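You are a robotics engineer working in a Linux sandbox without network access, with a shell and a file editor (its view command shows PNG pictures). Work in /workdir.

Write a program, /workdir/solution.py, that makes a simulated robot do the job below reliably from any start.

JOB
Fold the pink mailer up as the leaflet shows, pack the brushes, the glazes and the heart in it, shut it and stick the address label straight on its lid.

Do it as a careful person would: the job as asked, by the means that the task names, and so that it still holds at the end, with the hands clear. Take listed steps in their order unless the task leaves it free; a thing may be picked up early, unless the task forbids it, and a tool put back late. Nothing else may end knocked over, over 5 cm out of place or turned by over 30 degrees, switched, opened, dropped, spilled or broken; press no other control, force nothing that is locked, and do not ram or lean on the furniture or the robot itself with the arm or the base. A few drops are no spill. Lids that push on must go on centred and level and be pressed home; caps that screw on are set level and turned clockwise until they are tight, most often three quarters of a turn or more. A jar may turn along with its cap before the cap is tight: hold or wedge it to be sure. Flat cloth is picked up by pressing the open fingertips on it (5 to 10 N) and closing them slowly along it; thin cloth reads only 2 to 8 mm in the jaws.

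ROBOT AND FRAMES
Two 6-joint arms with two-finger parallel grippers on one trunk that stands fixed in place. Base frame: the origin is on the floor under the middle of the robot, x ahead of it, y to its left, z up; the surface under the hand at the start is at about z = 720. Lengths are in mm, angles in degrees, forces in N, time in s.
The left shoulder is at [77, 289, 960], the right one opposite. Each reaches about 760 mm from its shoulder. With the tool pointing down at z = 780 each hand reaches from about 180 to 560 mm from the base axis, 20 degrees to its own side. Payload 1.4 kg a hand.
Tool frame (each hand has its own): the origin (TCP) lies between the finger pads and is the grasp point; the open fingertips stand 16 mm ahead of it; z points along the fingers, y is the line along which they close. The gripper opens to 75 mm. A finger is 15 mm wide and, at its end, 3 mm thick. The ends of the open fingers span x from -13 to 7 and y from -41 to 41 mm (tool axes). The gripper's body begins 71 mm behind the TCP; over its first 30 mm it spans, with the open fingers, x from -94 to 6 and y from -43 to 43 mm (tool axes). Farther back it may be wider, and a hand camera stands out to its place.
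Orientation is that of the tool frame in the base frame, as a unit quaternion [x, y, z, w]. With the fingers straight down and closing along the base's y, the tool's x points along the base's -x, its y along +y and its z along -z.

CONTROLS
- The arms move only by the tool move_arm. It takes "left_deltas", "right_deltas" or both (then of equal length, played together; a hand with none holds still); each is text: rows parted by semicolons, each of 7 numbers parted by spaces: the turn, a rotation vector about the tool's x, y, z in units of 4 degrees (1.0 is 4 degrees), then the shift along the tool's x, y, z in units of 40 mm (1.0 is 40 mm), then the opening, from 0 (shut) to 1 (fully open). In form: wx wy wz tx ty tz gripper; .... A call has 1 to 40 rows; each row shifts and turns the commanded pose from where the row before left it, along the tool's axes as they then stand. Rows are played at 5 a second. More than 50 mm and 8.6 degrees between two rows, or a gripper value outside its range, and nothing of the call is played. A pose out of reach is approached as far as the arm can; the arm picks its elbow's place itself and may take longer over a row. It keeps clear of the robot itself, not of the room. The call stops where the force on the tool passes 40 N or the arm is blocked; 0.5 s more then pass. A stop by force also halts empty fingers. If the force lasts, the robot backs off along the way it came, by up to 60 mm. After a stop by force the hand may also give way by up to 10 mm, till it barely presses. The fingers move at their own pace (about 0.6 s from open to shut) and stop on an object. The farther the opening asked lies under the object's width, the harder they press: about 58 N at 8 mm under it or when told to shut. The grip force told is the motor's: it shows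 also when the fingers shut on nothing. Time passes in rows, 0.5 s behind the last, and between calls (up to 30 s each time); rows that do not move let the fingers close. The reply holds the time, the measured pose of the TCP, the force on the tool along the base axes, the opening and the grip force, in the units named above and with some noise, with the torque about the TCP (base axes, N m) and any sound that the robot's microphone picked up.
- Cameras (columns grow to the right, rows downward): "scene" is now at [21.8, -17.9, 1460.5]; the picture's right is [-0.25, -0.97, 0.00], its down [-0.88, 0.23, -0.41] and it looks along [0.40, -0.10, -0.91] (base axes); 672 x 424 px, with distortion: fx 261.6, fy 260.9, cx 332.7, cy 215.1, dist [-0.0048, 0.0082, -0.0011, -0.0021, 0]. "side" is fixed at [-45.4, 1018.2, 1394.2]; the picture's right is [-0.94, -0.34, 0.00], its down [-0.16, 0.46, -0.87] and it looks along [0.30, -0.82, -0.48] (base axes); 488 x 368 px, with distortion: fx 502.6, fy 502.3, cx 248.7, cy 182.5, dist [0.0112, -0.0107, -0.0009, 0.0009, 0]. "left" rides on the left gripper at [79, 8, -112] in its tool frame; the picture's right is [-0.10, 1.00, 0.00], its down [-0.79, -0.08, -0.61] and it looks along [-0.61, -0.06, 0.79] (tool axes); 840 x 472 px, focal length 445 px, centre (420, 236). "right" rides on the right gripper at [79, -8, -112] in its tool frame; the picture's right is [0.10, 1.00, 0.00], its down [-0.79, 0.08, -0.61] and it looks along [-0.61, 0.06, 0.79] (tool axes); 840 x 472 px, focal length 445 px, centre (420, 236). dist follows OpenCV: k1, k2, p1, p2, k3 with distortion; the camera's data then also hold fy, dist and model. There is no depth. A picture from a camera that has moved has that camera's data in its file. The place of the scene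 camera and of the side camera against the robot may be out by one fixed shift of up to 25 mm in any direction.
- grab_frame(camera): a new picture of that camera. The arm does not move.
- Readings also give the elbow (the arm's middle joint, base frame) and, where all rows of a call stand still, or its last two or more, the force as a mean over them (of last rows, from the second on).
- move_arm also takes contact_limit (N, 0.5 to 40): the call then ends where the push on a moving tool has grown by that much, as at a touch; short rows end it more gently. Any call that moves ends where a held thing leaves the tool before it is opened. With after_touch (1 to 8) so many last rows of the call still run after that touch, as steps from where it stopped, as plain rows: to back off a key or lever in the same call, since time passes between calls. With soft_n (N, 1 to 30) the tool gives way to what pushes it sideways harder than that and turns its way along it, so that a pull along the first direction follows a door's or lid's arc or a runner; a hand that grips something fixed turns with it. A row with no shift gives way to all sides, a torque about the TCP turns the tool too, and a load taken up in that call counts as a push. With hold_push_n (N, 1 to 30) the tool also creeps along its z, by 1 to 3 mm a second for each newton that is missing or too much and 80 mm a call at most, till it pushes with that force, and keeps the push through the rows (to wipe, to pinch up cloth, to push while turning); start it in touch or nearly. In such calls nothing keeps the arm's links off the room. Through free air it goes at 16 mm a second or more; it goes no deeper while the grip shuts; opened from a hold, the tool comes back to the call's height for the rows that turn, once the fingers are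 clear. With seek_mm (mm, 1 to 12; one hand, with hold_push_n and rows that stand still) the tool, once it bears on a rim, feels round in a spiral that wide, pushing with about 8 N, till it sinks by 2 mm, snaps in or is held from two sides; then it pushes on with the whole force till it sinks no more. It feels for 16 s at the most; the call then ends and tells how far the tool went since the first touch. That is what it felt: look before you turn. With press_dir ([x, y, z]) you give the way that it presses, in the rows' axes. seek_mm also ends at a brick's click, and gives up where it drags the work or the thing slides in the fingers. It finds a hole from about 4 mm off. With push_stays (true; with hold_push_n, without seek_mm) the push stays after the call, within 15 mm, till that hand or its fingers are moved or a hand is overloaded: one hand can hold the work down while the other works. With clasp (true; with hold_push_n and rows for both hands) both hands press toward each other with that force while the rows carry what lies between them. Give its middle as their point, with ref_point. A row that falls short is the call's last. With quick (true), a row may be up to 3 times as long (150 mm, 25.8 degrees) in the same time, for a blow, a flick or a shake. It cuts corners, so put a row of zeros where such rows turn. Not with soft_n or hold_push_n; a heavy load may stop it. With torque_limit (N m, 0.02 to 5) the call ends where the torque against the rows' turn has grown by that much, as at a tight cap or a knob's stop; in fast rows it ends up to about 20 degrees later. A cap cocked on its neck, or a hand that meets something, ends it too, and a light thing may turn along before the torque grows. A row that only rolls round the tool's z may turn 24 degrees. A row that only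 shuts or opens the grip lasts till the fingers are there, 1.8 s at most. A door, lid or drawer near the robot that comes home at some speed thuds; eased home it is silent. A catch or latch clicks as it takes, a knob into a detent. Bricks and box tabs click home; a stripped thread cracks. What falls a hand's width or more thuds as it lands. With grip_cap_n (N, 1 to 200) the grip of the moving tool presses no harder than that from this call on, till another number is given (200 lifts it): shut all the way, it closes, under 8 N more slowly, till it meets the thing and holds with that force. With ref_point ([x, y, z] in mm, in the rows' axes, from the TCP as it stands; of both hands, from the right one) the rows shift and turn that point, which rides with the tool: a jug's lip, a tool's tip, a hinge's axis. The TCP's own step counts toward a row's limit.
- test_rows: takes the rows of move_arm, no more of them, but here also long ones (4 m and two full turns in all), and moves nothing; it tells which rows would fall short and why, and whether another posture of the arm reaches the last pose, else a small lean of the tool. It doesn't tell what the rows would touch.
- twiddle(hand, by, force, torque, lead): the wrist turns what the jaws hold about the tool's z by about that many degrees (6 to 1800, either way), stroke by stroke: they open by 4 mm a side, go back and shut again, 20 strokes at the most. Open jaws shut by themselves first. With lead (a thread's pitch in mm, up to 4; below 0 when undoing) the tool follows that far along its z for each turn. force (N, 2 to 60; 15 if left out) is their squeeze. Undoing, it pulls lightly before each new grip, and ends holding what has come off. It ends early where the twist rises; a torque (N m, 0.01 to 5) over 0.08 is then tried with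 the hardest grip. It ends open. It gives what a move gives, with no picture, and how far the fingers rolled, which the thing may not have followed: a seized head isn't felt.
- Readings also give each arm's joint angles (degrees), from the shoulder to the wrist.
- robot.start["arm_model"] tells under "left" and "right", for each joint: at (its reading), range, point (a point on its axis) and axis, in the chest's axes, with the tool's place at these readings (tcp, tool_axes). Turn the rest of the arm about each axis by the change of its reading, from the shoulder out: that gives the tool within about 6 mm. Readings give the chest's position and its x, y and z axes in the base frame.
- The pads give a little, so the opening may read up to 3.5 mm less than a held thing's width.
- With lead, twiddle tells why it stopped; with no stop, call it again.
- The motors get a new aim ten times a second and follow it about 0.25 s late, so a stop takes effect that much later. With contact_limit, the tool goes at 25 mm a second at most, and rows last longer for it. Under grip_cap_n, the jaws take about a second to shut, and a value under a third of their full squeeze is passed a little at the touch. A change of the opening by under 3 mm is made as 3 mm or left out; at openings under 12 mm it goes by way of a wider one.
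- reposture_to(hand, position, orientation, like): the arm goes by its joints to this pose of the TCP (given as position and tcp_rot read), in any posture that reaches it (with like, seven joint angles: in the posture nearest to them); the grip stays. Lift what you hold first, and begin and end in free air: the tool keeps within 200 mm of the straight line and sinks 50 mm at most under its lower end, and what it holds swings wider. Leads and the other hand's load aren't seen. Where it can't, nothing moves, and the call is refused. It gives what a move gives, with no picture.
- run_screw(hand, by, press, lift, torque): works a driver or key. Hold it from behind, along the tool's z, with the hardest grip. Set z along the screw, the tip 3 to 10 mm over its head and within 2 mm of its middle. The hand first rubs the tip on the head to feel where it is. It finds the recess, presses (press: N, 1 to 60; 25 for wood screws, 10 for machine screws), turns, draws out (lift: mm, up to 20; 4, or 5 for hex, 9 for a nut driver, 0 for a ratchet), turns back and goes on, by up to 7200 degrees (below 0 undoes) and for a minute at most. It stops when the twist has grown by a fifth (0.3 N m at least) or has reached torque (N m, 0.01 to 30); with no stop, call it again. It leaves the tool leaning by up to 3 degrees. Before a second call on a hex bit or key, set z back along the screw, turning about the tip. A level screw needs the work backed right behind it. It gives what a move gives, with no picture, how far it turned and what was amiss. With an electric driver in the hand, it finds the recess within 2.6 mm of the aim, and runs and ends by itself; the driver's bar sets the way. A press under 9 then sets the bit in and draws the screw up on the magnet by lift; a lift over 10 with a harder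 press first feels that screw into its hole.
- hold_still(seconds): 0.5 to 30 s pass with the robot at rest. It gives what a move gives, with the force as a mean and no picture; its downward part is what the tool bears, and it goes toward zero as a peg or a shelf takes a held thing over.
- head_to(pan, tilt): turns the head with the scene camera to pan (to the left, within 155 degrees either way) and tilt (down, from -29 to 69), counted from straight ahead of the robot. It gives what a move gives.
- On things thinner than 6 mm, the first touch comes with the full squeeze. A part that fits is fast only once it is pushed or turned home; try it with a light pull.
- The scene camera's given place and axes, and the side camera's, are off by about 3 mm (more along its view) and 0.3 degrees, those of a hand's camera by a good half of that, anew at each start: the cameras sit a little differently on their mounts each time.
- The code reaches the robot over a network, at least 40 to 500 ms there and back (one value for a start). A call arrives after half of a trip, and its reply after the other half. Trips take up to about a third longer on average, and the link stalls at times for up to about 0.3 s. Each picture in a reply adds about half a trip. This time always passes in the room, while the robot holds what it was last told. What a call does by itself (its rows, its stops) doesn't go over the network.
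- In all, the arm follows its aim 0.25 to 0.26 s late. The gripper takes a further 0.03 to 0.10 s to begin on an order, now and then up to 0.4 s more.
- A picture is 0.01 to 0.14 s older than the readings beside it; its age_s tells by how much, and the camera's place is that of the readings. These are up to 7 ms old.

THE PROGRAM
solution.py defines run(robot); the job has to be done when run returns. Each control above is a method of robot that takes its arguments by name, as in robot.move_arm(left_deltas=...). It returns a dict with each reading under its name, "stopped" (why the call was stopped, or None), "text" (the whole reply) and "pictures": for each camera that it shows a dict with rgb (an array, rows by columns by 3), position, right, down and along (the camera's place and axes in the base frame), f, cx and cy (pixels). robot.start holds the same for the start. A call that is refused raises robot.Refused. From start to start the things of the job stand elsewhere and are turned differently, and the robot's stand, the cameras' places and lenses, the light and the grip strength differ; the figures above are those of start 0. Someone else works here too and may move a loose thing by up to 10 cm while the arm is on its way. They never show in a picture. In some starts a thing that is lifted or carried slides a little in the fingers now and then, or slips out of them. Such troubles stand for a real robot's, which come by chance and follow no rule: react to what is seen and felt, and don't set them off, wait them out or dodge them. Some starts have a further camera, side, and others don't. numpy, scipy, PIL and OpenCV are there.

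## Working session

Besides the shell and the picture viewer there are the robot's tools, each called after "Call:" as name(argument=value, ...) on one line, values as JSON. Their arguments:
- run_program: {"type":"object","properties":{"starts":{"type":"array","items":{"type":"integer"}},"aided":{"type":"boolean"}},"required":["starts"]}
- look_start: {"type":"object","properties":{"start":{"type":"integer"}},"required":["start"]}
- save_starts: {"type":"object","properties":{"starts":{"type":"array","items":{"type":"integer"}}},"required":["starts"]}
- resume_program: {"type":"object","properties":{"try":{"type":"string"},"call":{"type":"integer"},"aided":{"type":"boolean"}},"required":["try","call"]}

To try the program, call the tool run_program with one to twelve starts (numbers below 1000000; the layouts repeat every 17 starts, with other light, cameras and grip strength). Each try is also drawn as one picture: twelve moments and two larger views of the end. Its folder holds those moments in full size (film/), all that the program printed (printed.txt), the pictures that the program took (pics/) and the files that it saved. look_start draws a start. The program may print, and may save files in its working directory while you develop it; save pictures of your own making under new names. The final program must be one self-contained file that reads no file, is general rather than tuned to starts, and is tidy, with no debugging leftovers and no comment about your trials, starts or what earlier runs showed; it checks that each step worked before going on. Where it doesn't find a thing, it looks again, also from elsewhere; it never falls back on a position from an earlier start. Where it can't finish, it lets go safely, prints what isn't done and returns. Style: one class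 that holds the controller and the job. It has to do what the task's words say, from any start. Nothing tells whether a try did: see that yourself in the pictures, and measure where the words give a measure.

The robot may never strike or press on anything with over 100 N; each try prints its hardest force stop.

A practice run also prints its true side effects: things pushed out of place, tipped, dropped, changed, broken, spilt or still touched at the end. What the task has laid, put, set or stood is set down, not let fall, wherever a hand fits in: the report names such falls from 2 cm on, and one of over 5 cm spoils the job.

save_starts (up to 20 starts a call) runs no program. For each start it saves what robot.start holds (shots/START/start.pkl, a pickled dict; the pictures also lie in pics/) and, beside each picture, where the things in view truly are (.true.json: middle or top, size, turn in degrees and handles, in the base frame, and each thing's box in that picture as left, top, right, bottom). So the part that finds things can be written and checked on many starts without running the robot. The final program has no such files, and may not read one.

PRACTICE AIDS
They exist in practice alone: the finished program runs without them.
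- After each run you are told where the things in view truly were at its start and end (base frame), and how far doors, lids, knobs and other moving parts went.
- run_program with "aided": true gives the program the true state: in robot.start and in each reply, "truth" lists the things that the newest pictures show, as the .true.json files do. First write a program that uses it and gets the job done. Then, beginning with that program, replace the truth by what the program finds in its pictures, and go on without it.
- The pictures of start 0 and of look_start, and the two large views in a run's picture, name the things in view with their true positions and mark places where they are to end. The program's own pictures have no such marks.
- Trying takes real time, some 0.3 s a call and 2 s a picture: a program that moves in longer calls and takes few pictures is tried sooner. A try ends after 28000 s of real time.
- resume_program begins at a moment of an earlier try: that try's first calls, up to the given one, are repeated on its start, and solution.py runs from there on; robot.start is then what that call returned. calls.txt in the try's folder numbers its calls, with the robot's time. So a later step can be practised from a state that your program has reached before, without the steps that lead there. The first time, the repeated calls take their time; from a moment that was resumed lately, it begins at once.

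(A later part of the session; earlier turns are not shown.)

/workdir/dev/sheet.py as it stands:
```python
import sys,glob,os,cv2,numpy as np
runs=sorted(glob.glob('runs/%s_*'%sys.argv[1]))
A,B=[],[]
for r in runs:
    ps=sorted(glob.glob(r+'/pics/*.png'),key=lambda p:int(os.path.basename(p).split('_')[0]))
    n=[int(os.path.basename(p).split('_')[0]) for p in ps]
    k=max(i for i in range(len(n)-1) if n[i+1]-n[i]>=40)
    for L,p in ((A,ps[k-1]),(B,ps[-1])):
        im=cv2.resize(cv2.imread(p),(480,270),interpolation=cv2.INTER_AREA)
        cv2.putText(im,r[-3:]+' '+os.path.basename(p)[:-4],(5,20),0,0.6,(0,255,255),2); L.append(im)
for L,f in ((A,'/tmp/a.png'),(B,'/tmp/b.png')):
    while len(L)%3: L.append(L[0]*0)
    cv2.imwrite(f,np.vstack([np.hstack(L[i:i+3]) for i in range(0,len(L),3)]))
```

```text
truly, at the start (base frame, mm): pink mailer middle [378.0, 41.0, 721.0], turned -65.0 degrees; brushes middle [618.0, 430.0, 738.0], turned -110.0 degrees; pink mailer inside top [382.0, 43.0, 723.0], turned -65.0 degrees; glazes middle [547.0, 453.0, 739.0], turned -105.0 degrees; heart middle [469.0, 458.0, 738.0], turned -114.0 degrees; address label middle [410.0, -370.0, 795.0], turned -60.0 degrees; label feeder middle [449.0, -347.0, 757.0], turned -60.0 degrees; pink mailer right inner wall middle [461.0, -140.0, 721.0], turned to 0.0 degrees (shut 90.0, open 0.0); pink mailer right front ear middle [347.0, -106.0, 721.0], turned to -0.0 degrees (shut 90.0, open 0.0); pink mailer right wall top middle [447.0, -109.0, 721.0], turned to -0.0 degrees (shut 90.0, open 0.0); pink mailer right outer wall middle [432.0, -77.0, 721.0], turned to -0.0 degrees (shut 90.0, open 0.0); pink mailer left inner wall middle [295.0, 222.0, 721.0], turned to 0.0 degrees (shut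 90.0, open 0.0)
truly, at the end (base frame, mm): pink mailer middle [423.0, -20.0, 721.0], turned -89.0 degrees; brushes middle [466.0, -17.0, 731.0], turned 91.0 degrees; pink mailer inside top [427.0, -20.0, 723.0], turned -89.0 degrees; glazes middle [439.0, -21.0, 732.0], turned -88.0 degrees; heart middle [402.0, -22.0, 731.0], turned -88.0 degrees; address label middle [427.0, -42.0, 784.0], turned -88.0 degrees; label feeder middle [449.0, -347.0, 757.0], turned -60.0 degrees; goods board middle [547.0, 453.0, 725.0], turned -108.0 degrees; pink mailer right wall top middle [426.0, -115.0, 785.0], turned to 90.1 degrees (shut 90.0, open 0.0); pink mailer right front ear middle [393.0, -116.0, 752.0], turned to 89.9 degrees (shut 90.0, open 0.0); pink mailer right outer wall middle [426.0, -119.0, 753.0], turned to 89.6 degrees (shut 90.0, open 0.0); pink mailer right inner wall middle [426.0, -111.0, 753.0], turned to 89.2 degrees (shut 90.0, open 0.0); pink mailer right lid wing middle [426.0, -106.0, 759.0], turned to 92.6 degrees (shut 90.0, open 0.0)
truly, parts that move: pink mailer right inner wall turns from 90 (shut) to 0 (open) degrees: 0 at the start, 0 to 108 on the way, 89.2 at the end; pink mailer right front ear turns from 90 (shut) to 0 (open) degrees: -0 at the start, -6.6 to 159.7 on the way, 89.9 at the end; pink mailer right wall top turns from 90 (shut) to 0 (open) degrees: -0 at the start, -0 to 98.2 on the way, 90.1 at the end; pink mailer right outer wall turns from 90 (shut) to 0 (open) degrees: -0 at the start, -0.1 to 90.4 on the way, 89.6 at the end; pink mailer left inner wall turns from 90 (shut) to 0 (open) degrees: 0 at the start, 0 to 110.6 on the way, 89.1 at the end; pink mailer left wall top turns from 90 (shut) to 0 (open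) degrees: -0 at the start, -4.8 to 90.6 on the way, 90.2 at the end; pink mailer left back ear turns from 90 (shut) to 0 (open) degrees: 0 at the start, 0 to 172 on the way, 89.5 at the end; pink mailer left outer wall turns from 90 (shut) to 0 (open) degrees: -0 at the start, -0 to 91.6 on the way, 89.6 at the end
Trying again: the fingers missed the glazes.
The mailer is folded, packed, shut and labelled.

start 237: the program ran to its end; ended at 1747 s after 749 calls; force stops 0; side effects: none; picture: runs/105_start237/film.png
truly, at the start (base frame, mm): pink mailer middle [450.0, -142.0, 721.0], turned -107.0 degrees; brushes middle [433.0, 203.0, 738.0], turned 123.0 degrees; pink mailer inside top [454.0, -143.0, 723.0], turned -107.0 degrees; glazes middle [494.0, 247.0, 739.0], turned 128.0 degrees; heart middle [544.0, 307.0, 738.0], turned 119.0 degrees; address label middle [414.0, -475.0, 795.0], turned -96.0 degrees; pink mailer right front ear middle [329.0, -231.0, 721.0], turned to -0.0 degrees (shut 90.0, open 0.0); pink mailer front wall middle [364.0, -115.0, 721.0], turned to 0.0 degrees (shut 90.0, open 0.0); pink mailer right outer wall middle [412.0, -266.0, 721.0], turned to -0.0 degrees (shut 90.0, open 0.0); pink mailer right wall top middle [401.0, -299.0, 721.0], turned to -0.0 degrees (shut 90.0, open 0.0); pink mailer right inner wall middle [391.0, -332.0, 721.0], turned to 0.0 degrees (shut 90.0, open 0.0); pink mailer left front ear middle [401.0, 0.0, 721.0], turned to -0.0 degrees (shut 90.0, open 0.0); pink mailer right back ear middle [499.0, -284.0, 721.0], turned to 0.0 degrees (shut 90.0, open 0.0); pink mailer back wall middle [537.0, -169.0, 721.0], turned to -0.0 degrees (shut 90.0, open 0.0); pink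 mailer left outer wall middle [489.0, -18.0, 721.0], turned to -0.0 degrees (shut 90.0, open 0.0); pink mailer left wall top middle [499.0, 15.0, 721.0], turned to -0.0 degrees (shut 90.0, open 0.0)
truly, at the end (base frame, mm): pink mailer middle [416.0, -28.0, 721.0], turned -90.0 degrees; brushes middle [459.0, -26.0, 731.0], turned 90.0 degrees; pink mailer inside top [420.0, -28.0, 723.0], turned -90.0 degrees; glazes middle [432.0, -30.0, 732.0], turned 90.0 degrees; heart middle [394.0, -29.0, 731.0], turned 88.0 degrees; address label middle [419.0, -49.0, 784.0], turned -90.0 degrees; label feeder middle [458.0, -480.0, 757.0], turned -96.0 degrees; goods board middle [494.0, 247.0, 725.0], turned 125.0 degrees; pink mailer right wall top middle [416.0, -123.0, 784.0], turned to 93.3 degrees (shut 90.0, open 0.0); pink mailer right front ear middle [383.0, -123.0, 752.0], turned to 89.5 degrees (shut 90.0, open 0.0); pink mailer right outer wall middle [416.0, -126.0, 753.0], turned to 89.6 degrees (shut 90.0, open 0.0); pink mailer right inner wall middle [416.0, -119.0, 753.0], turned to 86.1 degrees (shut 90.0, open 0.0); pink mailer right lid wing middle [417.0, -113.0, 759.0], turned to 92.8 degrees (shut 90.0, open 0.0); pink mailer right back ear middle [448.0, -123.0, 751.0], turned to 89.6 degrees (shut 90.0, open 0.0)
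truly, parts that move: pink mailer right front ear turns from 90 (shut) to 0 (open) degrees: -0 at the start, -5.5 to 158.9 on the way, 89.5 at the end; pink mailer front wall turns from 90 (shut) to 0 (open) degrees: 0 at the start, 0 to 138.5 on the way, 89.2 at the end; pink mailer right outer wall turns from 90 (shut) to 0 (open) degrees: -0 at the start, -0 to 90.5 on the way, 89.6 at the end; pink mailer right wall top turns from 90 (shut) to 0 (open) degrees: -0 at the start, -0.2 to 98.3 on the way, 93.3 at the end; pink mailer right inner wall turns from 90 (shut) to 0 (open) degrees: 0 at the start, 0 to 104.2 on the way, 86.1 at the end; pink mailer left front ear turns from 90 (shut) to 0 (open) degrees: -0 at the start, -5.5 to 159.9 on the way, 89.5 at the end; pink mailer right back ear turns from 90 (shut) to 0 (open) degrees: 0 at the start, 0 to 172 on the way, 89.6 at the end; pink mailer back wall turns from 90 (shut) to 0 (open) degrees: -0 at the start, -0.2 to 91.2 on the way, 91.2 at the end
Trying again: the label has stayed on its feeder.
The mailer is folded, packed, shut and labelled.

start 5001: the program ran to its end; ended at 2184 s after 829 calls; force stops 0; side effects: none; picture: runs/105_start5001/film.png
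truly, at the start (base frame, mm): pink mailer middle [310.0, -84.0, 721.0], turned -59.0 degrees; brushes middle [257.0, 235.0, 738.0], turned 176.0 degrees; pink mailer inside top [314.0, -82.0, 723.0], turned -59.0 degrees; glazes middle [261.0, 310.0, 739.0], turned -179.0 degrees; heart middle [244.0, 387.0, 738.0], turned 172.0 degrees; address label middle [289.0, -422.0, 795.0], turned -89.0 degrees; goods board middle [261.0, 310.0, 725.0], turned 178.0 degrees; pink mailer left lid wing middle [407.0, 104.0, 721.0], turned to 0.0 degrees (shut 90.0, open 0.0); pink mailer front wall middle [233.0, -131.0, 721.0], turned to 0.0 degrees (shut 90.0, open 0.0); pink mailer left outer wall middle [243.0, 27.0, 721.0], turned to -0.0 degrees (shut 90.0, open 0.0); pink mailer left front ear middle [171.0, -27.0, 721.0], turned to -0.0 degrees (shut 90.0, open 0.0); pink mailer left back ear middle [323.0, 66.0, 721.0], turned to 0.0 degrees (shut 90.0, open 0.0); pink mailer back wall middle [388.0, -37.0, 721.0], turned to -0.0 degrees (shut 90.0, open 0.0); pink mailer left wall top middle [225.0, 57.0, 721.0], turned to -0.0 degrees (shut 90.0, open 0.0); pink mailer left inner wall middle [207.0, 86.0, 721.0], turned to 0.0 degrees (shut 90.0, open 0.0); pink mailer right outer wall middle [378.0, -195.0, 721.0], turned to -0.0 degrees (shut 90.0, open 0.0)
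truly, at the end (base frame, mm): pink mailer middle [422.0, -40.0, 721.0], turned -91.0 degrees; brushes middle [465.0, -36.0, 731.0], turned -91.0 degrees; pink mailer inside top [426.0, -40.0, 723.0], turned -91.0 degrees; glazes middle [438.0, -33.0, 732.0], turned -91.0 degrees; heart middle [400.0, -41.0, 731.0], turned 88.0 degrees; address label middle [428.0, -65.0, 784.0], turned -92.0 degrees; label feeder middle [334.0, -421.0, 757.0], turned -89.0 degrees; goods board middle [261.0, 310.0, 725.0], turned 178.0 degrees; pink mailer right wall top middle [420.0, -135.0, 784.0], turned to 91.4 degrees (shut 90.0, open 0.0); pink mailer right front ear middle [386.0, -134.0, 752.0], turned to 89.5 degrees (shut 90.0, open 0.0); pink mailer right outer wall middle [420.0, -139.0, 753.0], turned to 89.6 degrees (shut 90.0, open 0.0); pink mailer right inner wall middle [420.0, -132.0, 753.0], turned to 88.0 degrees (shut 90.0, open 0.0); pink mailer right lid wing middle [420.0, -126.0, 759.0], turned to 93.5 degrees (shut 90.0, open 0.0); pink mailer right back ear middle [452.0, -136.0, 751.0], turned to 89.6 degrees (shut 90.0, open 0.0); order tray middle [630.0, 780.0, 915.0], turned -90.0 degrees
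truly, parts that move: pink mailer left lid wing turns from 90 (shut) to 0 (open) degrees: 0 at the start, -0.6 to 156.3 on the way, 93 at the end; pink mailer front wall turns from 90 (shut) to 0 (open) degrees: 0 at the start, 0 to 135 on the way, 89.2 at the end; pink mailer left outer wall turns from 90 (shut) to 0 (open) degrees: -0 at the start, -0 to 91.8 on the way, 89.6 at the end; pink mailer left front ear turns from 90 (shut) to 0 (open) degrees: -0 at the start, -1.5 to 161.5 on the way, 89.5 at the end; pink mailer left back ear turns from 90 (shut) to 0 (open) degrees: 0 at the start, 0 to 172 on the way, 89.5 at the end; pink mailer back wall turns from 90 (shut) to 0 (open) degrees: -0 at the start, -0 to 91.2 on the way, 91.2 at the end; pink mailer left wall top turns from 90 (shut) to 0 (open) degrees: -0 at the start, -4.5 to 92.5 on the way, 91.9 at the end; pink mailer left inner wall turns from 90 (shut) to 0 (open) degrees: 0 at the start, 0 to 112.6 on the way, 87.4 at the end
Trying again: the front does not come off the table.
The mailer is folded, packed, shut and labelled.

start 70012: the program ran to its end; ended at 1788 s after 709 calls; force stops 0; side effects: none; picture: runs/105_start70012/film.png
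truly, at the start (base frame, mm): pink mailer middle [389.0, -146.0, 721.0], turned -160.0 degrees; brushes middle [417.0, 277.0, 738.0], turned -109.0 degrees; pink mailer inside top [391.0, -150.0, 723.0], turned -160.0 degrees; glazes middle [345.0, 299.0, 739.0], turned -104.0 degrees; heart middle [267.0, 301.0, 738.0], turned -113.0 degrees; address label middle [388.0, -496.0, 795.0], turned -112.0 degrees; pink mailer front wall middle [358.0, -61.0, 721.0], turned to 0.0 degrees (shut 90.0, open 0.0); pink mailer back wall middle [420.0, -231.0, 721.0], turned to -0.0 degrees (shut 90.0, open 0.0); pink mailer right outer wall middle [267.0, -190.0, 721.0], turned to -0.0 degrees (shut 90.0, open 0.0); pink mailer right front ear middle [245.0, -104.0, 721.0], turned to -0.0 degrees (shut 90.0, open 0.0); pink mailer right back ear middle [306.0, -271.0, 721.0], turned to 0.0 degrees (shut 90.0, open 0.0); pink mailer right wall top middle [234.0, -202.0, 721.0], turned to -0.0 degrees (shut 90.0, open 0.0); pink mailer left outer wall middle [511.0, -101.0, 721.0], turned to -0.0 degrees (shut 90.0, open 0.0); pink mailer right inner wall middle [202.0, -214.0, 721.0], turned to -0.0 degrees (shut 90.0, open 0.0); pink mailer left front ear middle [473.0, -21.0, 721.0], turned to -0.0 degrees (shut 90.0, open 0.0); pink mailer left back ear middle [534.0, -188.0, 721.0], turned to 0.0 degrees (shut 90.0, open 0.0)
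truly, at the end (base frame, mm): pink mailer middle [396.0, -2.0, 721.0], turned -78.0 degrees; brushes middle [438.0, 5.0, 731.0], turned 102.0 degrees; pink mailer inside top [400.0, -1.0, 723.0], turned -78.0 degrees; glazes middle [411.0, 1.0, 732.0], turned 102.0 degrees; heart middle [375.0, -7.0, 731.0], turned 101.0 degrees; address label middle [403.0, -24.0, 784.0], turned -77.0 degrees; label feeder middle [430.0, -513.0, 757.0], turned -112.0 degrees; goods board middle [345.0, 299.0, 725.0], turned -107.0 degrees; pink mailer left wall top middle [375.0, 91.0, 785.0], turned to 89.5 degrees (shut 90.0, open 0.0); pink mailer right wall top middle [416.0, -95.0, 785.0], turned to 88.2 degrees (shut 90.0, open 0.0); pink mailer right front ear middle [384.0, -102.0, 752.0], turned to 89.7 degrees (shut 90.0, open 0.0); pink mailer left outer wall middle [374.0, 94.0, 753.0], turned to 89.6 degrees (shut 90.0, open 0.0)
truly, parts that move: pink mailer front wall turns from 90 (shut) to 0 (open) degrees: 0 at the start, 0 to 137.3 on the way, 89.2 at the end; pink mailer back wall turns from 90 (shut) to 0 (open) degrees: -0 at the start, -0.1 to 91.2 on the way, 91.2 at the end; pink mailer right outer wall turns from 90 (shut) to 0 (open) degrees: -0 at the start, -0.1 to 90.5 on the way, 89.6 at the end; pink mailer right front ear turns from 90 (shut) to 0 (open) degrees: -0 at the start, -3.8 to 161.4 on the way, 89.7 at the end; pink mailer right back ear turns from 90 (shut) to 0 (open) degrees: 0 at the start, 0 to 172 on the way, 89.9 at the end; pink mailer right wall top turns from 90 (shut) to 0 (open) degrees: -0 at the start, -0 to 88.4 on the way, 88.2 at the end; pink mailer left outer wall turns from 90 (shut) to 0 (open) degrees: -0 at the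 start, -0.1 to 92.2 on the way, 89.6 at the end; pink mailer right inner wall turns from 90 (shut) to 0 (open) degrees: -0 at the start, -0 to 130 on the way, 91.2 at the end
The mailer is folded, packed, shut and labelled.

start 123456: the program ran to its end; ended at 1690 s after 742 calls; force stops 0; side effects: none; picture: runs/105_start123456/film.png
truly, at the start (base frame, mm): pink mailer middle [322.0, -22.0, 721.0], turned -79.0 degrees; brushes middle [518.0, 296.0, 738.0], turned -175.0 degrees; pink mailer inside top [326.0, -21.0, 723.0], turned -79.0 degrees; glazes middle [509.0, 371.0, 739.0], turned -170.0 degrees; heart middle [480.0, 444.0, 738.0], turned -179.0 degrees; address label middle [347.0, -413.0, 795.0], turned -90.0 degrees; pink mailer front wall middle [234.0, -38.0, 721.0], turned to 0.0 degrees (shut 90.0, open 0.0); pink mailer right front ear middle [257.0, -157.0, 721.0], turned to -0.0 degrees (shut 90.0, open 0.0); pink mailer left front ear middle [213.0, 81.0, 721.0], turned to -0.0 degrees (shut 90.0, open 0.0); pink mailer right outer wall middle [346.0, -150.0, 721.0], turned to -0.0 degrees (shut 90.0, open 0.0); pink mailer left outer wall middle [299.0, 106.0, 721.0], turned to -0.0 degrees (shut 90.0, open 0.0); pink mailer back wall middle [412.0, -5.0, 721.0], turned to -0.0 degrees (shut 90.0, open 0.0); pink mailer right wall top middle [353.0, -184.0, 721.0], turned to -0.0 degrees (shut 90.0, open 0.0); pink mailer left wall top middle [292.0, 140.0, 721.0], turned to -0.0 degrees (shut 90.0, open 0.0); pink mailer right back ear middle [432.0, -125.0, 721.0], turned to 0.0 degrees (shut 90.0, open 0.0); pink mailer left back ear middle [388.0, 114.0, 721.0], turned to 0.0 degrees (shut 90.0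, open 0.0)
truly, at the end (base frame, mm): pink mailer middle [406.0, -29.0, 721.0], turned -90.0 degrees; brushes middle [449.0, -28.0, 731.0], turned 90.0 degrees; pink mailer inside top [410.0, -29.0, 723.0], turned -90.0 degrees; glazes middle [422.0, -27.0, 732.0], turned 90.0 degrees; heart middle [385.0, -28.0, 731.0], turned 89.0 degrees; address label middle [408.0, -54.0, 784.0], turned -90.0 degrees; label feeder middle [392.0, -413.0, 757.0], turned -90.0 degrees; goods board middle [509.0, 371.0, 725.0], turned -173.0 degrees; pink mailer right wall top middle [405.0, -124.0, 784.0], turned to 92.9 degrees (shut 90.0, open 0.0); pink mailer right front ear middle [372.0, -124.0, 752.0], turned to 89.6 degrees (shut 90.0, open 0.0); pink mailer right outer wall middle [405.0, -127.0, 753.0], turned to 89.6 degrees (shut 90.0, open 0.0); pink mailer right inner wall middle [405.0, -120.0, 753.0], turned to 86.5 degrees (shut 90.0, open 0.0); pink mailer right lid wing middle [406.0, -114.0, 759.0], turned to 93.9 degrees (shut 90.0, open 0.0); pink mailer right back ear middle [438.0, -124.0, 751.0], turned to 89.7 degrees (shut 90.0, open 0.0)
truly, parts that move: pink mailer front wall turns from 90 (shut) to 0 (open) degrees: 0 at the start, 0 to 138.8 on the way, 89.2 at the end; pink mailer right front ear turns from 90 (shut) to 0 (open) degrees: -0 at the start, -6 to 160.1 on the way, 89.6 at the end; pink mailer left front ear turns from 90 (shut) to 0 (open) degrees: -0 at the start, -6 to 162.7 on the way, 89.5 at the end; pink mailer right outer wall turns from 90 (shut) to 0 (open) degrees: -0 at the start, -0 to 90.5 on the way, 89.6 at the end; pink mailer left outer wall turns from 90 (shut) to 0 (open) degrees: -0 at the start, -0 to 92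 on the way, 89.6 at the end; pink mailer back wall turns from 90 (shut) to 0 (open) degrees: -0 at the start, -0.4 to 91.2 on the way, 91.2 at the end; pink mailer right wall top turns from 90 (shut) to 0 (open) degrees: -0 at the start, -0.3 to 93.2 on the way, 92.9 at the end; pink mailer left wall top turns from 90 (shut) to 0 (open) degrees: -0 at the start, -4.1 to 90 on the way, 89.7 at the end
The mailer is folded, packed, shut and labelled.

start 314159: the program ran to its end; ended at 1765 s after 723 calls; force stops 0; side effects: none; picture: runs/105_start314159/film.png
truly, at the start (base frame, mm): pink mailer middle [450.0, -142.0, 721.0], turned -107.0 degrees; brushes middle [433.0, 203.0, 738.0], turned 123.0 degrees; pink mailer inside top [454.0, -143.0, 723.0], turned -107.0 degrees; glazes middle [494.0, 247.0, 739.0], turned 128.0 degrees; heart middle [544.0, 307.0, 738.0], turned 119.0 degrees; address label middle [414.0, -475.0, 795.0], turned -96.0 degrees; pink mailer right front ear middle [329.0, -231.0, 721.0], turned to -0.0 degrees (shut 90.0, open 0.0); pink mailer left front ear middle [401.0, 0.0, 721.0], turned to -0.0 degrees (shut 90.0, open 0.0); pink mailer front wall middle [364.0, -115.0, 721.0], turned to 0.0 degrees (shut 90.0, open 0.0); pink mailer right outer wall middle [412.0, -266.0, 721.0], turned to -0.0 degrees (shut 90.0, open 0.0); pink mailer left inner wall middle [510.0, 48.0, 721.0], turned to 0.0 degrees (shut 90.0, open 0.0); pink mailer right wall top middle [401.0, -299.0, 721.0], turned to -0.0 degrees (shut 90.0, open 0.0); goods board middle [494.0, 247.0, 725.0], turned 125.0 degrees; pink mailer left wall top middle [499.0, 15.0, 721.0], turned to -0.0 degrees (shut 90.0, open 0.0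); pink mailer left outer wall middle [489.0, -18.0, 721.0], turned to -0.0 degrees (shut 90.0, open 0.0); pink mailer right inner wall middle [391.0, -332.0, 721.0], turned to 0.0 degrees (shut 90.0, open 0.0)
truly, at the end (base frame, mm): pink mailer middle [416.0, -30.0, 721.0], turned -80.0 degrees; brushes middle [458.0, -20.0, 731.0], turned 100.0 degrees; pink mailer inside top [420.0, -30.0, 723.0], turned -80.0 degrees; glazes middle [432.0, -29.0, 732.0], turned 100.0 degrees; heart middle [395.0, -35.0, 731.0], turned 100.0 degrees; address label middle [422.0, -53.0, 784.0], turned -81.0 degrees; label feeder middle [458.0, -480.0, 757.0], turned -96.0 degrees; goods board middle [494.0, 247.0, 725.0], turned 125.0 degrees; pink mailer right wall top middle [433.0, -124.0, 785.0], turned to 89.0 degrees (shut 90.0, open 0.0); pink mailer right front ear middle [400.0, -130.0, 752.0], turned to 89.5 degrees (shut 90.0, open 0.0); pink mailer right outer wall middle [433.0, -128.0, 753.0], turned to 89.6 degrees (shut 90.0, open 0.0); pink mailer right inner wall middle [432.0, -120.0, 754.0], turned to 90.4 degrees (shut 90.0, open 0.0); pink mailer right lid wing middle [432.0, -115.0, 759.0], turned to 92.3 degrees (shut 90.0, open 0.0)
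truly, parts that move: pink mailer right front ear turns from 90 (shut) to 0 (open) degrees: -0 at the start, -5.1 to 159.4 on the way, 89.5 at the end; pink mailer left front ear turns from 90 (shut) to 0 (open) degrees: -0 at the start, -5.1 to 160.6 on the way, 89.5 at the end; pink mailer front wall turns from 90 (shut) to 0 (open) degrees: 0 at the start, 0 to 138.2 on the way, 89.2 at the end; pink mailer right outer wall turns from 90 (shut) to 0 (open) degrees: -0 at the start, -0 to 90.5 on the way, 89.6 at the end; pink mailer left inner wall turns from 90 (shut) to 0 (open) degrees: 0 at the start, 0 to 111.7 on the way, 90 at the end; pink mailer right wall top turns from 90 (shut) to 0 (open) degrees: -0 at the start, -0.3 to 98.2 on the way, 89 at the end; pink mailer left wall top turns from 90 (shut) to 0 (open) degrees: -0 at the start, -4.3 to 89.6 on the way, 89.3 at the end; pink mailer left outer wall turns from 90 (shut) to 0 (open) degrees: -0 at the start, -0.1 to 91.3 on the way, 89.6 at the end
Trying again: the left arm was stopped on its way.
The mailer is folded, packed, shut and labelled.

start 900001: the program ran to its end; ended at 1784 s after 757 calls; force stops 0; side effects: none; picture: runs/105_start900001/film.png
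truly, at the start (base frame, mm): pink mailer middle [225.0, 38.0, 721.0], turned -92.0 degrees; brushes middle [341.0, 430.0, 738.0], turned -91.0 degrees; pink mailer inside top [228.0, 38.0, 723.0], turned -92.0 degrees; glazes middle [266.0, 429.0, 739.0], turned -86.0 degrees; heart middle [191.0, 407.0, 738.0], turned -95.0 degrees; address label middle [285.0, -314.0, 795.0], turned -108.0 degrees; pink mailer back wall middle [315.0, 34.0, 721.0], turned to -0.0 degrees (shut 90.0, open 0.0); pink mailer left back ear middle [319.0, 155.0, 721.0], turned to 0.0 degrees (shut 90.0, open 0.0); pink mailer lid middle [404.0, 30.0, 721.0], turned to 0.0 degrees (shut 90.0, open 0.0); pink mailer right back ear middle [308.0, -87.0, 721.0], turned to -0.0 degrees (shut 90.0, open 0.0); pink mailer left outer wall middle [230.0, 168.0, 721.0], turned to -0.0 degrees (shut 90.0, open 0.0); pink mailer front wall middle [134.0, 42.0, 721.0], turned to 0.0 degrees (shut 90.0, open 0.0); pink mailer right outer wall middle [219.0, -92.0, 721.0], turned to -0.0 degrees (shut 90.0, open 0.0); goods board middle [266.0, 429.0, 725.0], turned -89.0 degrees; pink mailer left lid wing middle [409.0, 141.0, 721.0], turned to 0.0 degrees (shut 90.0, open 0.0); pink mailer left wall top middle [232.0, 203.0, 721.0], turned to 0.0 degrees (shut 90.0, open 0.0)
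truly, at the end (base frame, mm): pink mailer middle [409.0, -33.0, 721.0], turned -88.0 degrees; brushes middle [452.0, -28.0, 731.0], turned 92.0 degrees; pink mailer inside top [413.0, -33.0, 723.0], turned -88.0 degrees; glazes middle [425.0, -32.0, 732.0], turned 92.0 degrees; heart middle [387.0, -35.0, 731.0], turned 91.0 degrees; address label middle [413.0, -59.0, 784.0], turned -87.0 degrees; goods board middle [266.0, 429.0, 725.0], turned -89.0 degrees; label feeder middle [328.0, -328.0, 757.0], turned -108.0 degrees; pink mailer right wall top middle [411.0, -129.0, 785.0], turned to 90.2 degrees (shut 90.0, open 0.0); pink mailer right front ear middle [378.0, -129.0, 752.0], turned to 89.5 degrees (shut 90.0, open 0.0); pink mailer right outer wall middle [412.0, -132.0, 753.0], turned to 89.6 degrees (shut 90.0, open 0.0); pink mailer right inner wall middle [411.0, -125.0, 753.0], turned to 89.1 degrees (shut 90.0, open 0.0); pink mailer right lid wing middle [412.0, -118.0, 759.0], turned to 95.7 degrees (shut 90.0, open 0.0); pink mailer right back ear middle [444.0, -128.0, 751.0], turned to 89.6 degrees (shut 90.0, open 0.0)
truly, parts that move: pink mailer back wall turns from 90 (shut) to 0 (open) degrees: -0 at the start, -0.4 to 91.2 on the way, 91.1 at the end; pink mailer left back ear turns from 90 (shut) to 0 (open) degrees: 0 at the start, 0 to 172 on the way, 89.5 at the end; pink mailer lid turns from 90 (shut) to 0 (open) degrees: 0 at the start, -56.2 to 91.2 on the way, 91.2 at the end; pink mailer right back ear turns from 90 (shut) to 0 (open) degrees: -0 at the start, -0 to 172 on the way, 89.6 at the end; pink mailer left outer wall turns from 90 (shut) to 0 (open) degrees: -0 at the start, -0.1 to 90.6 on the way, 89.6 at the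 end; pink mailer front wall turns from 90 (shut) to 0 (open) degrees: 0 at the start, 0 to 139.2 on the way, 89.3 at the end; pink mailer right outer wall turns from 90 (shut) to 0 (open) degrees: -0 at the start, -0 to 91.8 on the way, 89.6 at the end; pink mailer left lid wing turns from 90 (shut) to 0 (open) degrees: 0 at the start, 0 to 158.4 on the way, 94.3 at the end
Trying again: the left arm was stopped on its way.
The mailer is folded, packed, shut and labelled.

start 777777: the program ran to its end; ended at 1805 s after 756 calls; force stops 0; side effects: none; picture: runs/105_start777777/film.png
truly, at the start (base frame, mm): pink mailer middle [324.0, -223.0, 721.0], turned -97.0 degrees; brushes middle [441.0, 305.0, 738.0], turned -53.0 degrees; pink mailer inside top [328.0, -224.0, 723.0], turned -97.0 degrees; glazes middle [383.0, 258.0, 739.0], turned -48.0 degrees; heart middle [337.0, 194.0, 738.0], turned -57.0 degrees; address label middle [380.0, -516.0, 795.0], turned -86.0 degrees; pink mailer left inner wall middle [349.0, -26.0, 721.0], turned to 0.0 degrees (shut 90.0, open 0.0); goods board middle [383.0, 258.0, 725.0], turned -51.0 degrees; pink mailer back wall middle [414.0, -235.0, 721.0], turned to -0.0 degrees (shut 90.0, open 0.0); pink mailer left wall top middle [345.0, -60.0, 721.0], turned to -0.0 degrees (shut 90.0, open 0.0); pink mailer front wall middle [235.0, -212.0, 721.0], turned to 0.0 degrees (shut 90.0, open 0.0); pink mailer left outer wall middle [340.0, -94.0, 721.0], turned to -0.0 degrees (shut 90.0, open 0.0); pink mailer left back ear middle [428.0, -114.0, 721.0], turned to 0.0 degrees (shut 90.0, open 0.0); pink mailer left front ear middle [251.0, -92.0, 721.0], turned to -0.0 degrees (shut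 90.0, open 0.0); pink mailer right outer wall middle [308.0, -352.0, 721.0], turned to -0.0 degrees (shut 90.0, open 0.0); pink mailer right back ear middle [398.0, -355.0, 721.0], turned to 0.0 degrees (shut 90.0, open 0.0)
truly, at the end (base frame, mm): pink mailer middle [385.0, -134.0, 721.0], turned -91.0 degrees; brushes middle [428.0, -132.0, 731.0], turned -90.0 degrees; pink mailer inside top [389.0, -134.0, 723.0], turned -91.0 degrees; glazes middle [400.0, -131.0, 732.0], turned -90.0 degrees; heart middle [363.0, -137.0, 731.0], turned -90.0 degrees; address label middle [389.0, -156.0, 784.0], turned -90.0 degrees; label feeder middle [425.0, -514.0, 757.0], turned -86.0 degrees; pink mailer right wall top middle [384.0, -229.0, 784.0], turned to 91.3 degrees (shut 90.0, open 0.0); goods board middle [383.0, 258.0, 725.0], turned -51.0 degrees; pink mailer right front ear middle [351.0, -229.0, 752.0], turned to 89.5 degrees (shut 90.0, open 0.0); pink mailer right outer wall middle [384.0, -232.0, 753.0], turned to 89.6 degrees (shut 90.0, open 0.0); pink mailer right inner wall middle [384.0, -225.0, 753.0], turned to 88.0 degrees (shut 90.0, open 0.0); pink mailer right lid wing middle [385.0, -220.0, 759.0], turned to 92.6 degrees (shut 90.0, open 0.0); pink mailer right back ear middle [416.0, -229.0, 751.0], turned to 89.5 degrees (shut 90.0, open 0.0); pink mailer lid middle [385.0, -134.0, 782.0], turned to 91.2 degrees (shut 90.0, open 0.0); pink mailer front wall middle [325.0, -133.0, 753.0], turned to 89.3 degrees (shut 90.0, open 0.0)
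truly, parts that move: pink mailer left inner wall turns from 90 (shut) to 0 (open) degrees: 0 at the start, 0 to 106.8 on the way, 87.8 at the end; pink mailer back wall turns from 90 (shut) to 0 (open) degrees: -0 at the start, -0.2 to 91.2 on the way, 91.1 at the end; pink mailer left wall top turns from 90 (shut) to 0 (open) degrees: -0 at the start, -4.4 to 91.9 on the way, 91.6 at the end; pink mailer front wall turns from 90 (shut) to 0 (open) degrees: 0 at the start, 0 to 138.1 on the way, 89.3 at the end; pink mailer left outer wall turns from 90 (shut) to 0 (open) degrees: -0 at the start, -0 to 91.7 on the way, 89.6 at the end; pink mailer left back ear turns from 90 (shut) to 0 (open) degrees: 0 at the start, 0 to 172 on the way, 89.5 at the end; pink mailer left front ear turns from 90 (shut) to 0 (open) degrees: -0 at the start, -4.8 to 161.7 on the way, 89.5 at the end; pink mailer right outer wall turns from 90 (shut) to 0 (open) degrees: -0 at the start, -0 to 90.6 on the way, 89.6 at the end
Trying again: the left inner does not come off the table.
Trying again: the right inner does not come off the table.
The mailer is folded, packed, shut and labelled.

start 424242: the program ran to its end; ended at 1661 s after 722 calls; force stops 0; side effects: none; picture: runs/105_start424242/film.png
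truly, at the start (base frame, mm): pink mailer middle [335.0, -12.0, 721.0], turned -84.0 degrees; brushes middle [452.0, 503.0, 738.0], turned 25.0 degrees; pink mailer inside top [339.0, -11.0, 723.0], turned -84.0 degrees; glazes middle [486.0, 436.0, 739.0], turned 30.0 degrees; heart middle [538.0, 377.0, 738.0], turned 21.0 degrees; address label middle [422.0, -347.0, 795.0], turned -89.0 degrees; pink mailer front wall middle [245.0, -21.0, 721.0], turned to 0.0 degrees (shut 90.0, open 0.0); pink mailer right front ear middle [259.0, -141.0, 721.0], turned to -0.0 degrees (shut 90.0, open 0.0); pink mailer right outer wall middle [349.0, -141.0, 721.0], turned to -0.0 degrees (shut 90.0, open 0.0); pink mailer left front ear middle [234.0, 100.0, 721.0], turned to -0.0 degrees (shut 90.0, open 0.0); pink mailer back wall middle [425.0, -2.0, 721.0], turned to -0.0 degrees (shut 90.0, open 0.0); pink mailer left outer wall middle [322.0, 118.0, 721.0], turned to -0.0 degrees (shut 90.0, open 0.0); pink mailer right wall top middle [352.0, -176.0, 721.0], turned to 0.0 degrees (shut 90.0, open 0.0); pink mailer right back ear middle [436.0, -123.0, 721.0], turned to -0.0 degrees (shut 90.0, open 0.0); pink mailer left wall top middle [318.0, 152.0, 721.0], turned to 0.0 degrees (shut 90.0, open 0.0); pink mailer right inner wall middle [356.0, -210.0, 721.0], turned to 0.0 degrees (shut 90.0, open 0.0)
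truly, at the end (base frame, mm): pink mailer middle [414.0, -33.0, 721.0], turned -87.0 degrees; brushes middle [457.0, -31.0, 731.0], turned -87.0 degrees; pink mailer inside top [418.0, -33.0, 723.0], turned -87.0 degrees; glazes middle [430.0, -31.0, 732.0], turned -87.0 degrees; heart middle [392.0, -33.0, 731.0], turned -86.0 degrees; address label middle [420.0, -56.0, 784.0], turned -87.0 degrees; label feeder middle [468.0, -346.0, 757.0], turned -89.0 degrees; goods board middle [486.0, 436.0, 725.0], turned 27.0 degrees; pink mailer right wall top middle [419.0, -128.0, 784.0], turned to 91.9 degrees (shut 90.0, open 0.0); pink mailer right front ear middle [385.0, -130.0, 752.0], turned to 89.8 degrees (shut 90.0, open 0.0); pink mailer right outer wall middle [419.0, -132.0, 753.0], turned to 89.6 degrees (shut 90.0, open 0.0); pink mailer right inner wall middle [418.0, -125.0, 753.0], turned to 87.4 degrees (shut 90.0, open 0.0); pink mailer right lid wing middle [419.0, -119.0, 759.0], turned to 93.0 degrees (shut 90.0, open 0.0); pink mailer right back ear middle [451.0, -127.0, 751.0], turned to 89.9 degrees (shut 90.0, open 0.0)
truly, parts that move: pink mailer front wall turns from 90 (shut) to 0 (open) degrees: 0 at the start, 0 to 137.7 on the way, 89.2 at the end; pink mailer right front ear turns from 90 (shut) to 0 (open) degrees: -0 at the start, -4.3 to 160.3 on the way, 89.8 at the end; pink mailer right outer wall turns from 90 (shut) to 0 (open) degrees: -0 at the start, -0.1 to 90.5 on the way, 89.6 at the end; pink mailer left front ear turns from 90 (shut) to 0 (open) degrees: -0 at the start, -4.3 to 159.2 on the way, 89.5 at the end; pink mailer back wall turns from 90 (shut) to 0 (open) degrees: -0 at the start, -0.2 to 91.2 on the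 way, 91.2 at the end; pink mailer left outer wall turns from 90 (shut) to 0 (open) degrees: -0 at the start, -0 to 92 on the way, 89.6 at the end; pink mailer right wall top turns from 90 (shut) to 0 (open) degrees: 0 at the start, 0 to 95.9 on the way, 91.9 at the end; pink mailer right back ear turns from 90 (shut) to 0 (open) degrees: -0 at the start, -0 to 172 on the way, 89.9 at the end
The mailer is folded, packed, shut and labelled.
```

```bash
cd /workdir; cmp solution.py dev/final_v3.py && cmp solution.py runs/105_start233/solution.py && echo same; python3 dev/sheet.py 105; cat runs/10[45]_*/printed.txt | cut -c1-130 | sort | uniq -c; grep -l "Trying again" runs/10[45]_*/printed.txt | wc -l; grep -n -i "trial\|debug\|earlier run\|layout\|start [0-9]\|todo:\|pickle\|imwrite\|open(\|truth\|sleep" solution.py; grep -n "print(" solution.py
```

```text
same
     24 The mailer is folded, packed, shut and labelled.
      1 Trying again: an arm was stopped: stopped in row 1 (right hand): the force on the tool passed its limit at 40 N (the readings are 
      1 Trying again: an arm was stopped: stopped in row 2 (right hand): the arm was blocked (arm near the robot's body); the commanded po
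      1 Trying again: the fingers missed the glazes.
      2 Trying again: the front does not come off the table.
      1 Trying again: the label has stayed on its feeder.
      4 Trying again: the left arm was stopped on its way.
      1 Trying again: the left inner does not come off the table.
      1 Trying again: the right inner does not come off the table.
      1 Trying again: there is no place on the table that leaves room for the hands.
12
1840:        def layout(first_along, lean, last_lean, roll, most):
1858:            poses = [T for T, _ in layout(*values)]
1870:        return plan(*values), [gap for _, gap in layout(*values)], pushes, states
2596:            if not todo:
2558:                print(f'Trying again: {trouble}.')
2606:                print(f'Trying again: {trouble}.')
2650:                print(f'Trying again: {trouble}.')
2686:            print(f'Stopped: {trouble}. Not done:', ', '.join(name for name, _ in steps))
2691:            print('The mailer is folded, packed, shut and labelled.')
```

View /tmp/a.png

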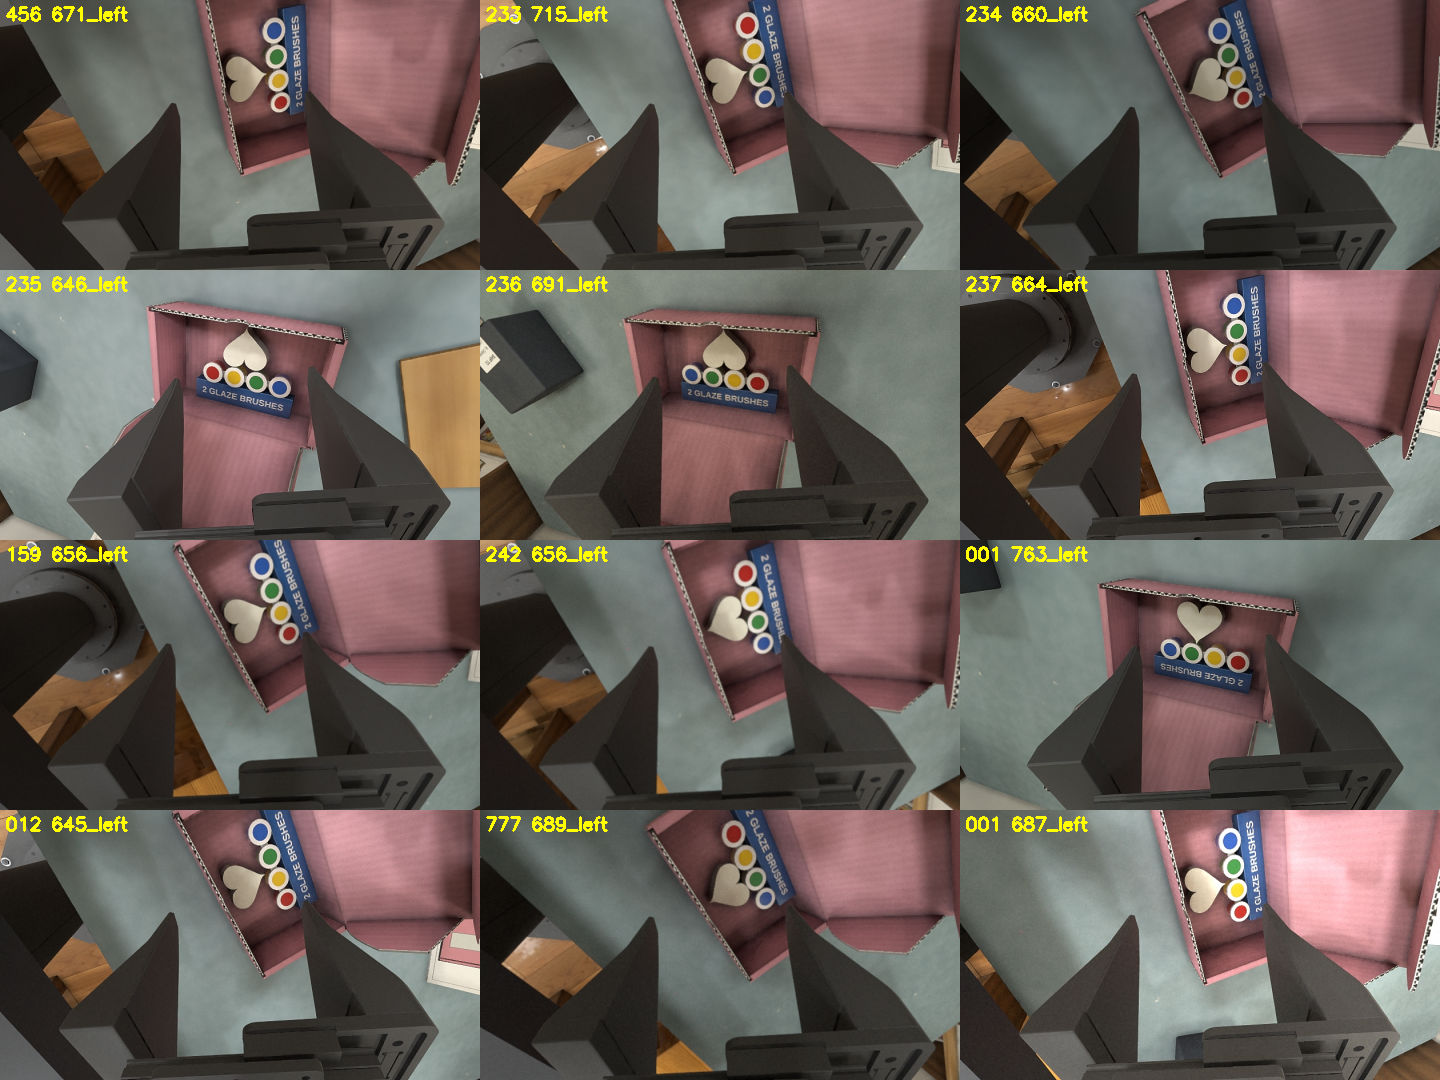

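View /tmp/b.png

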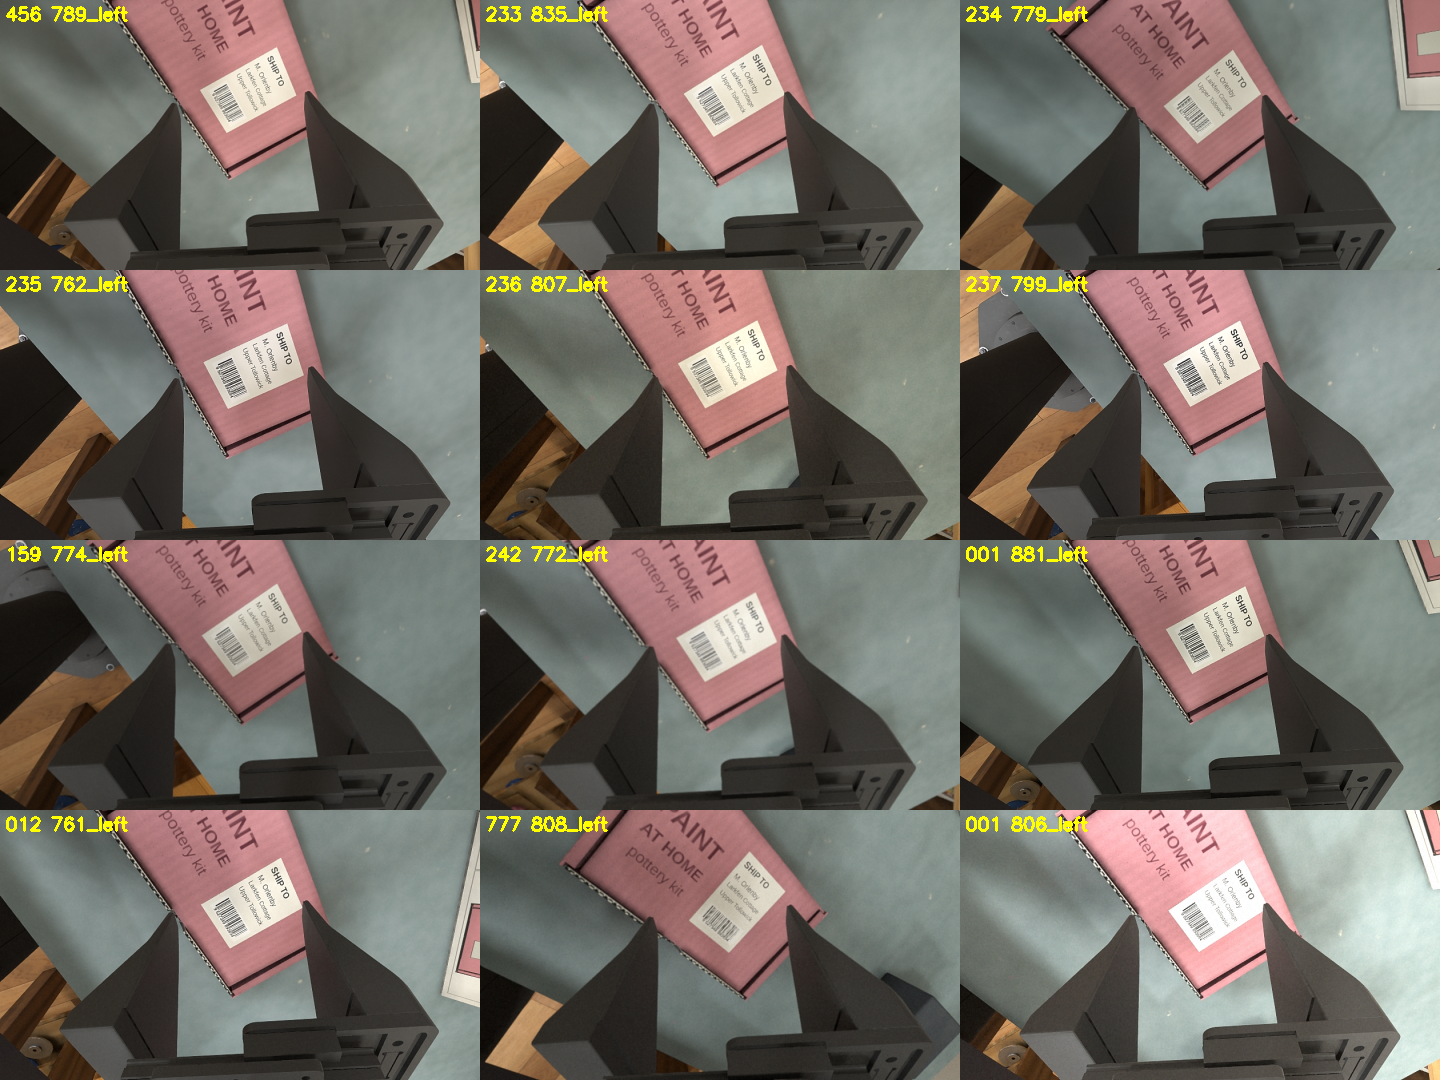

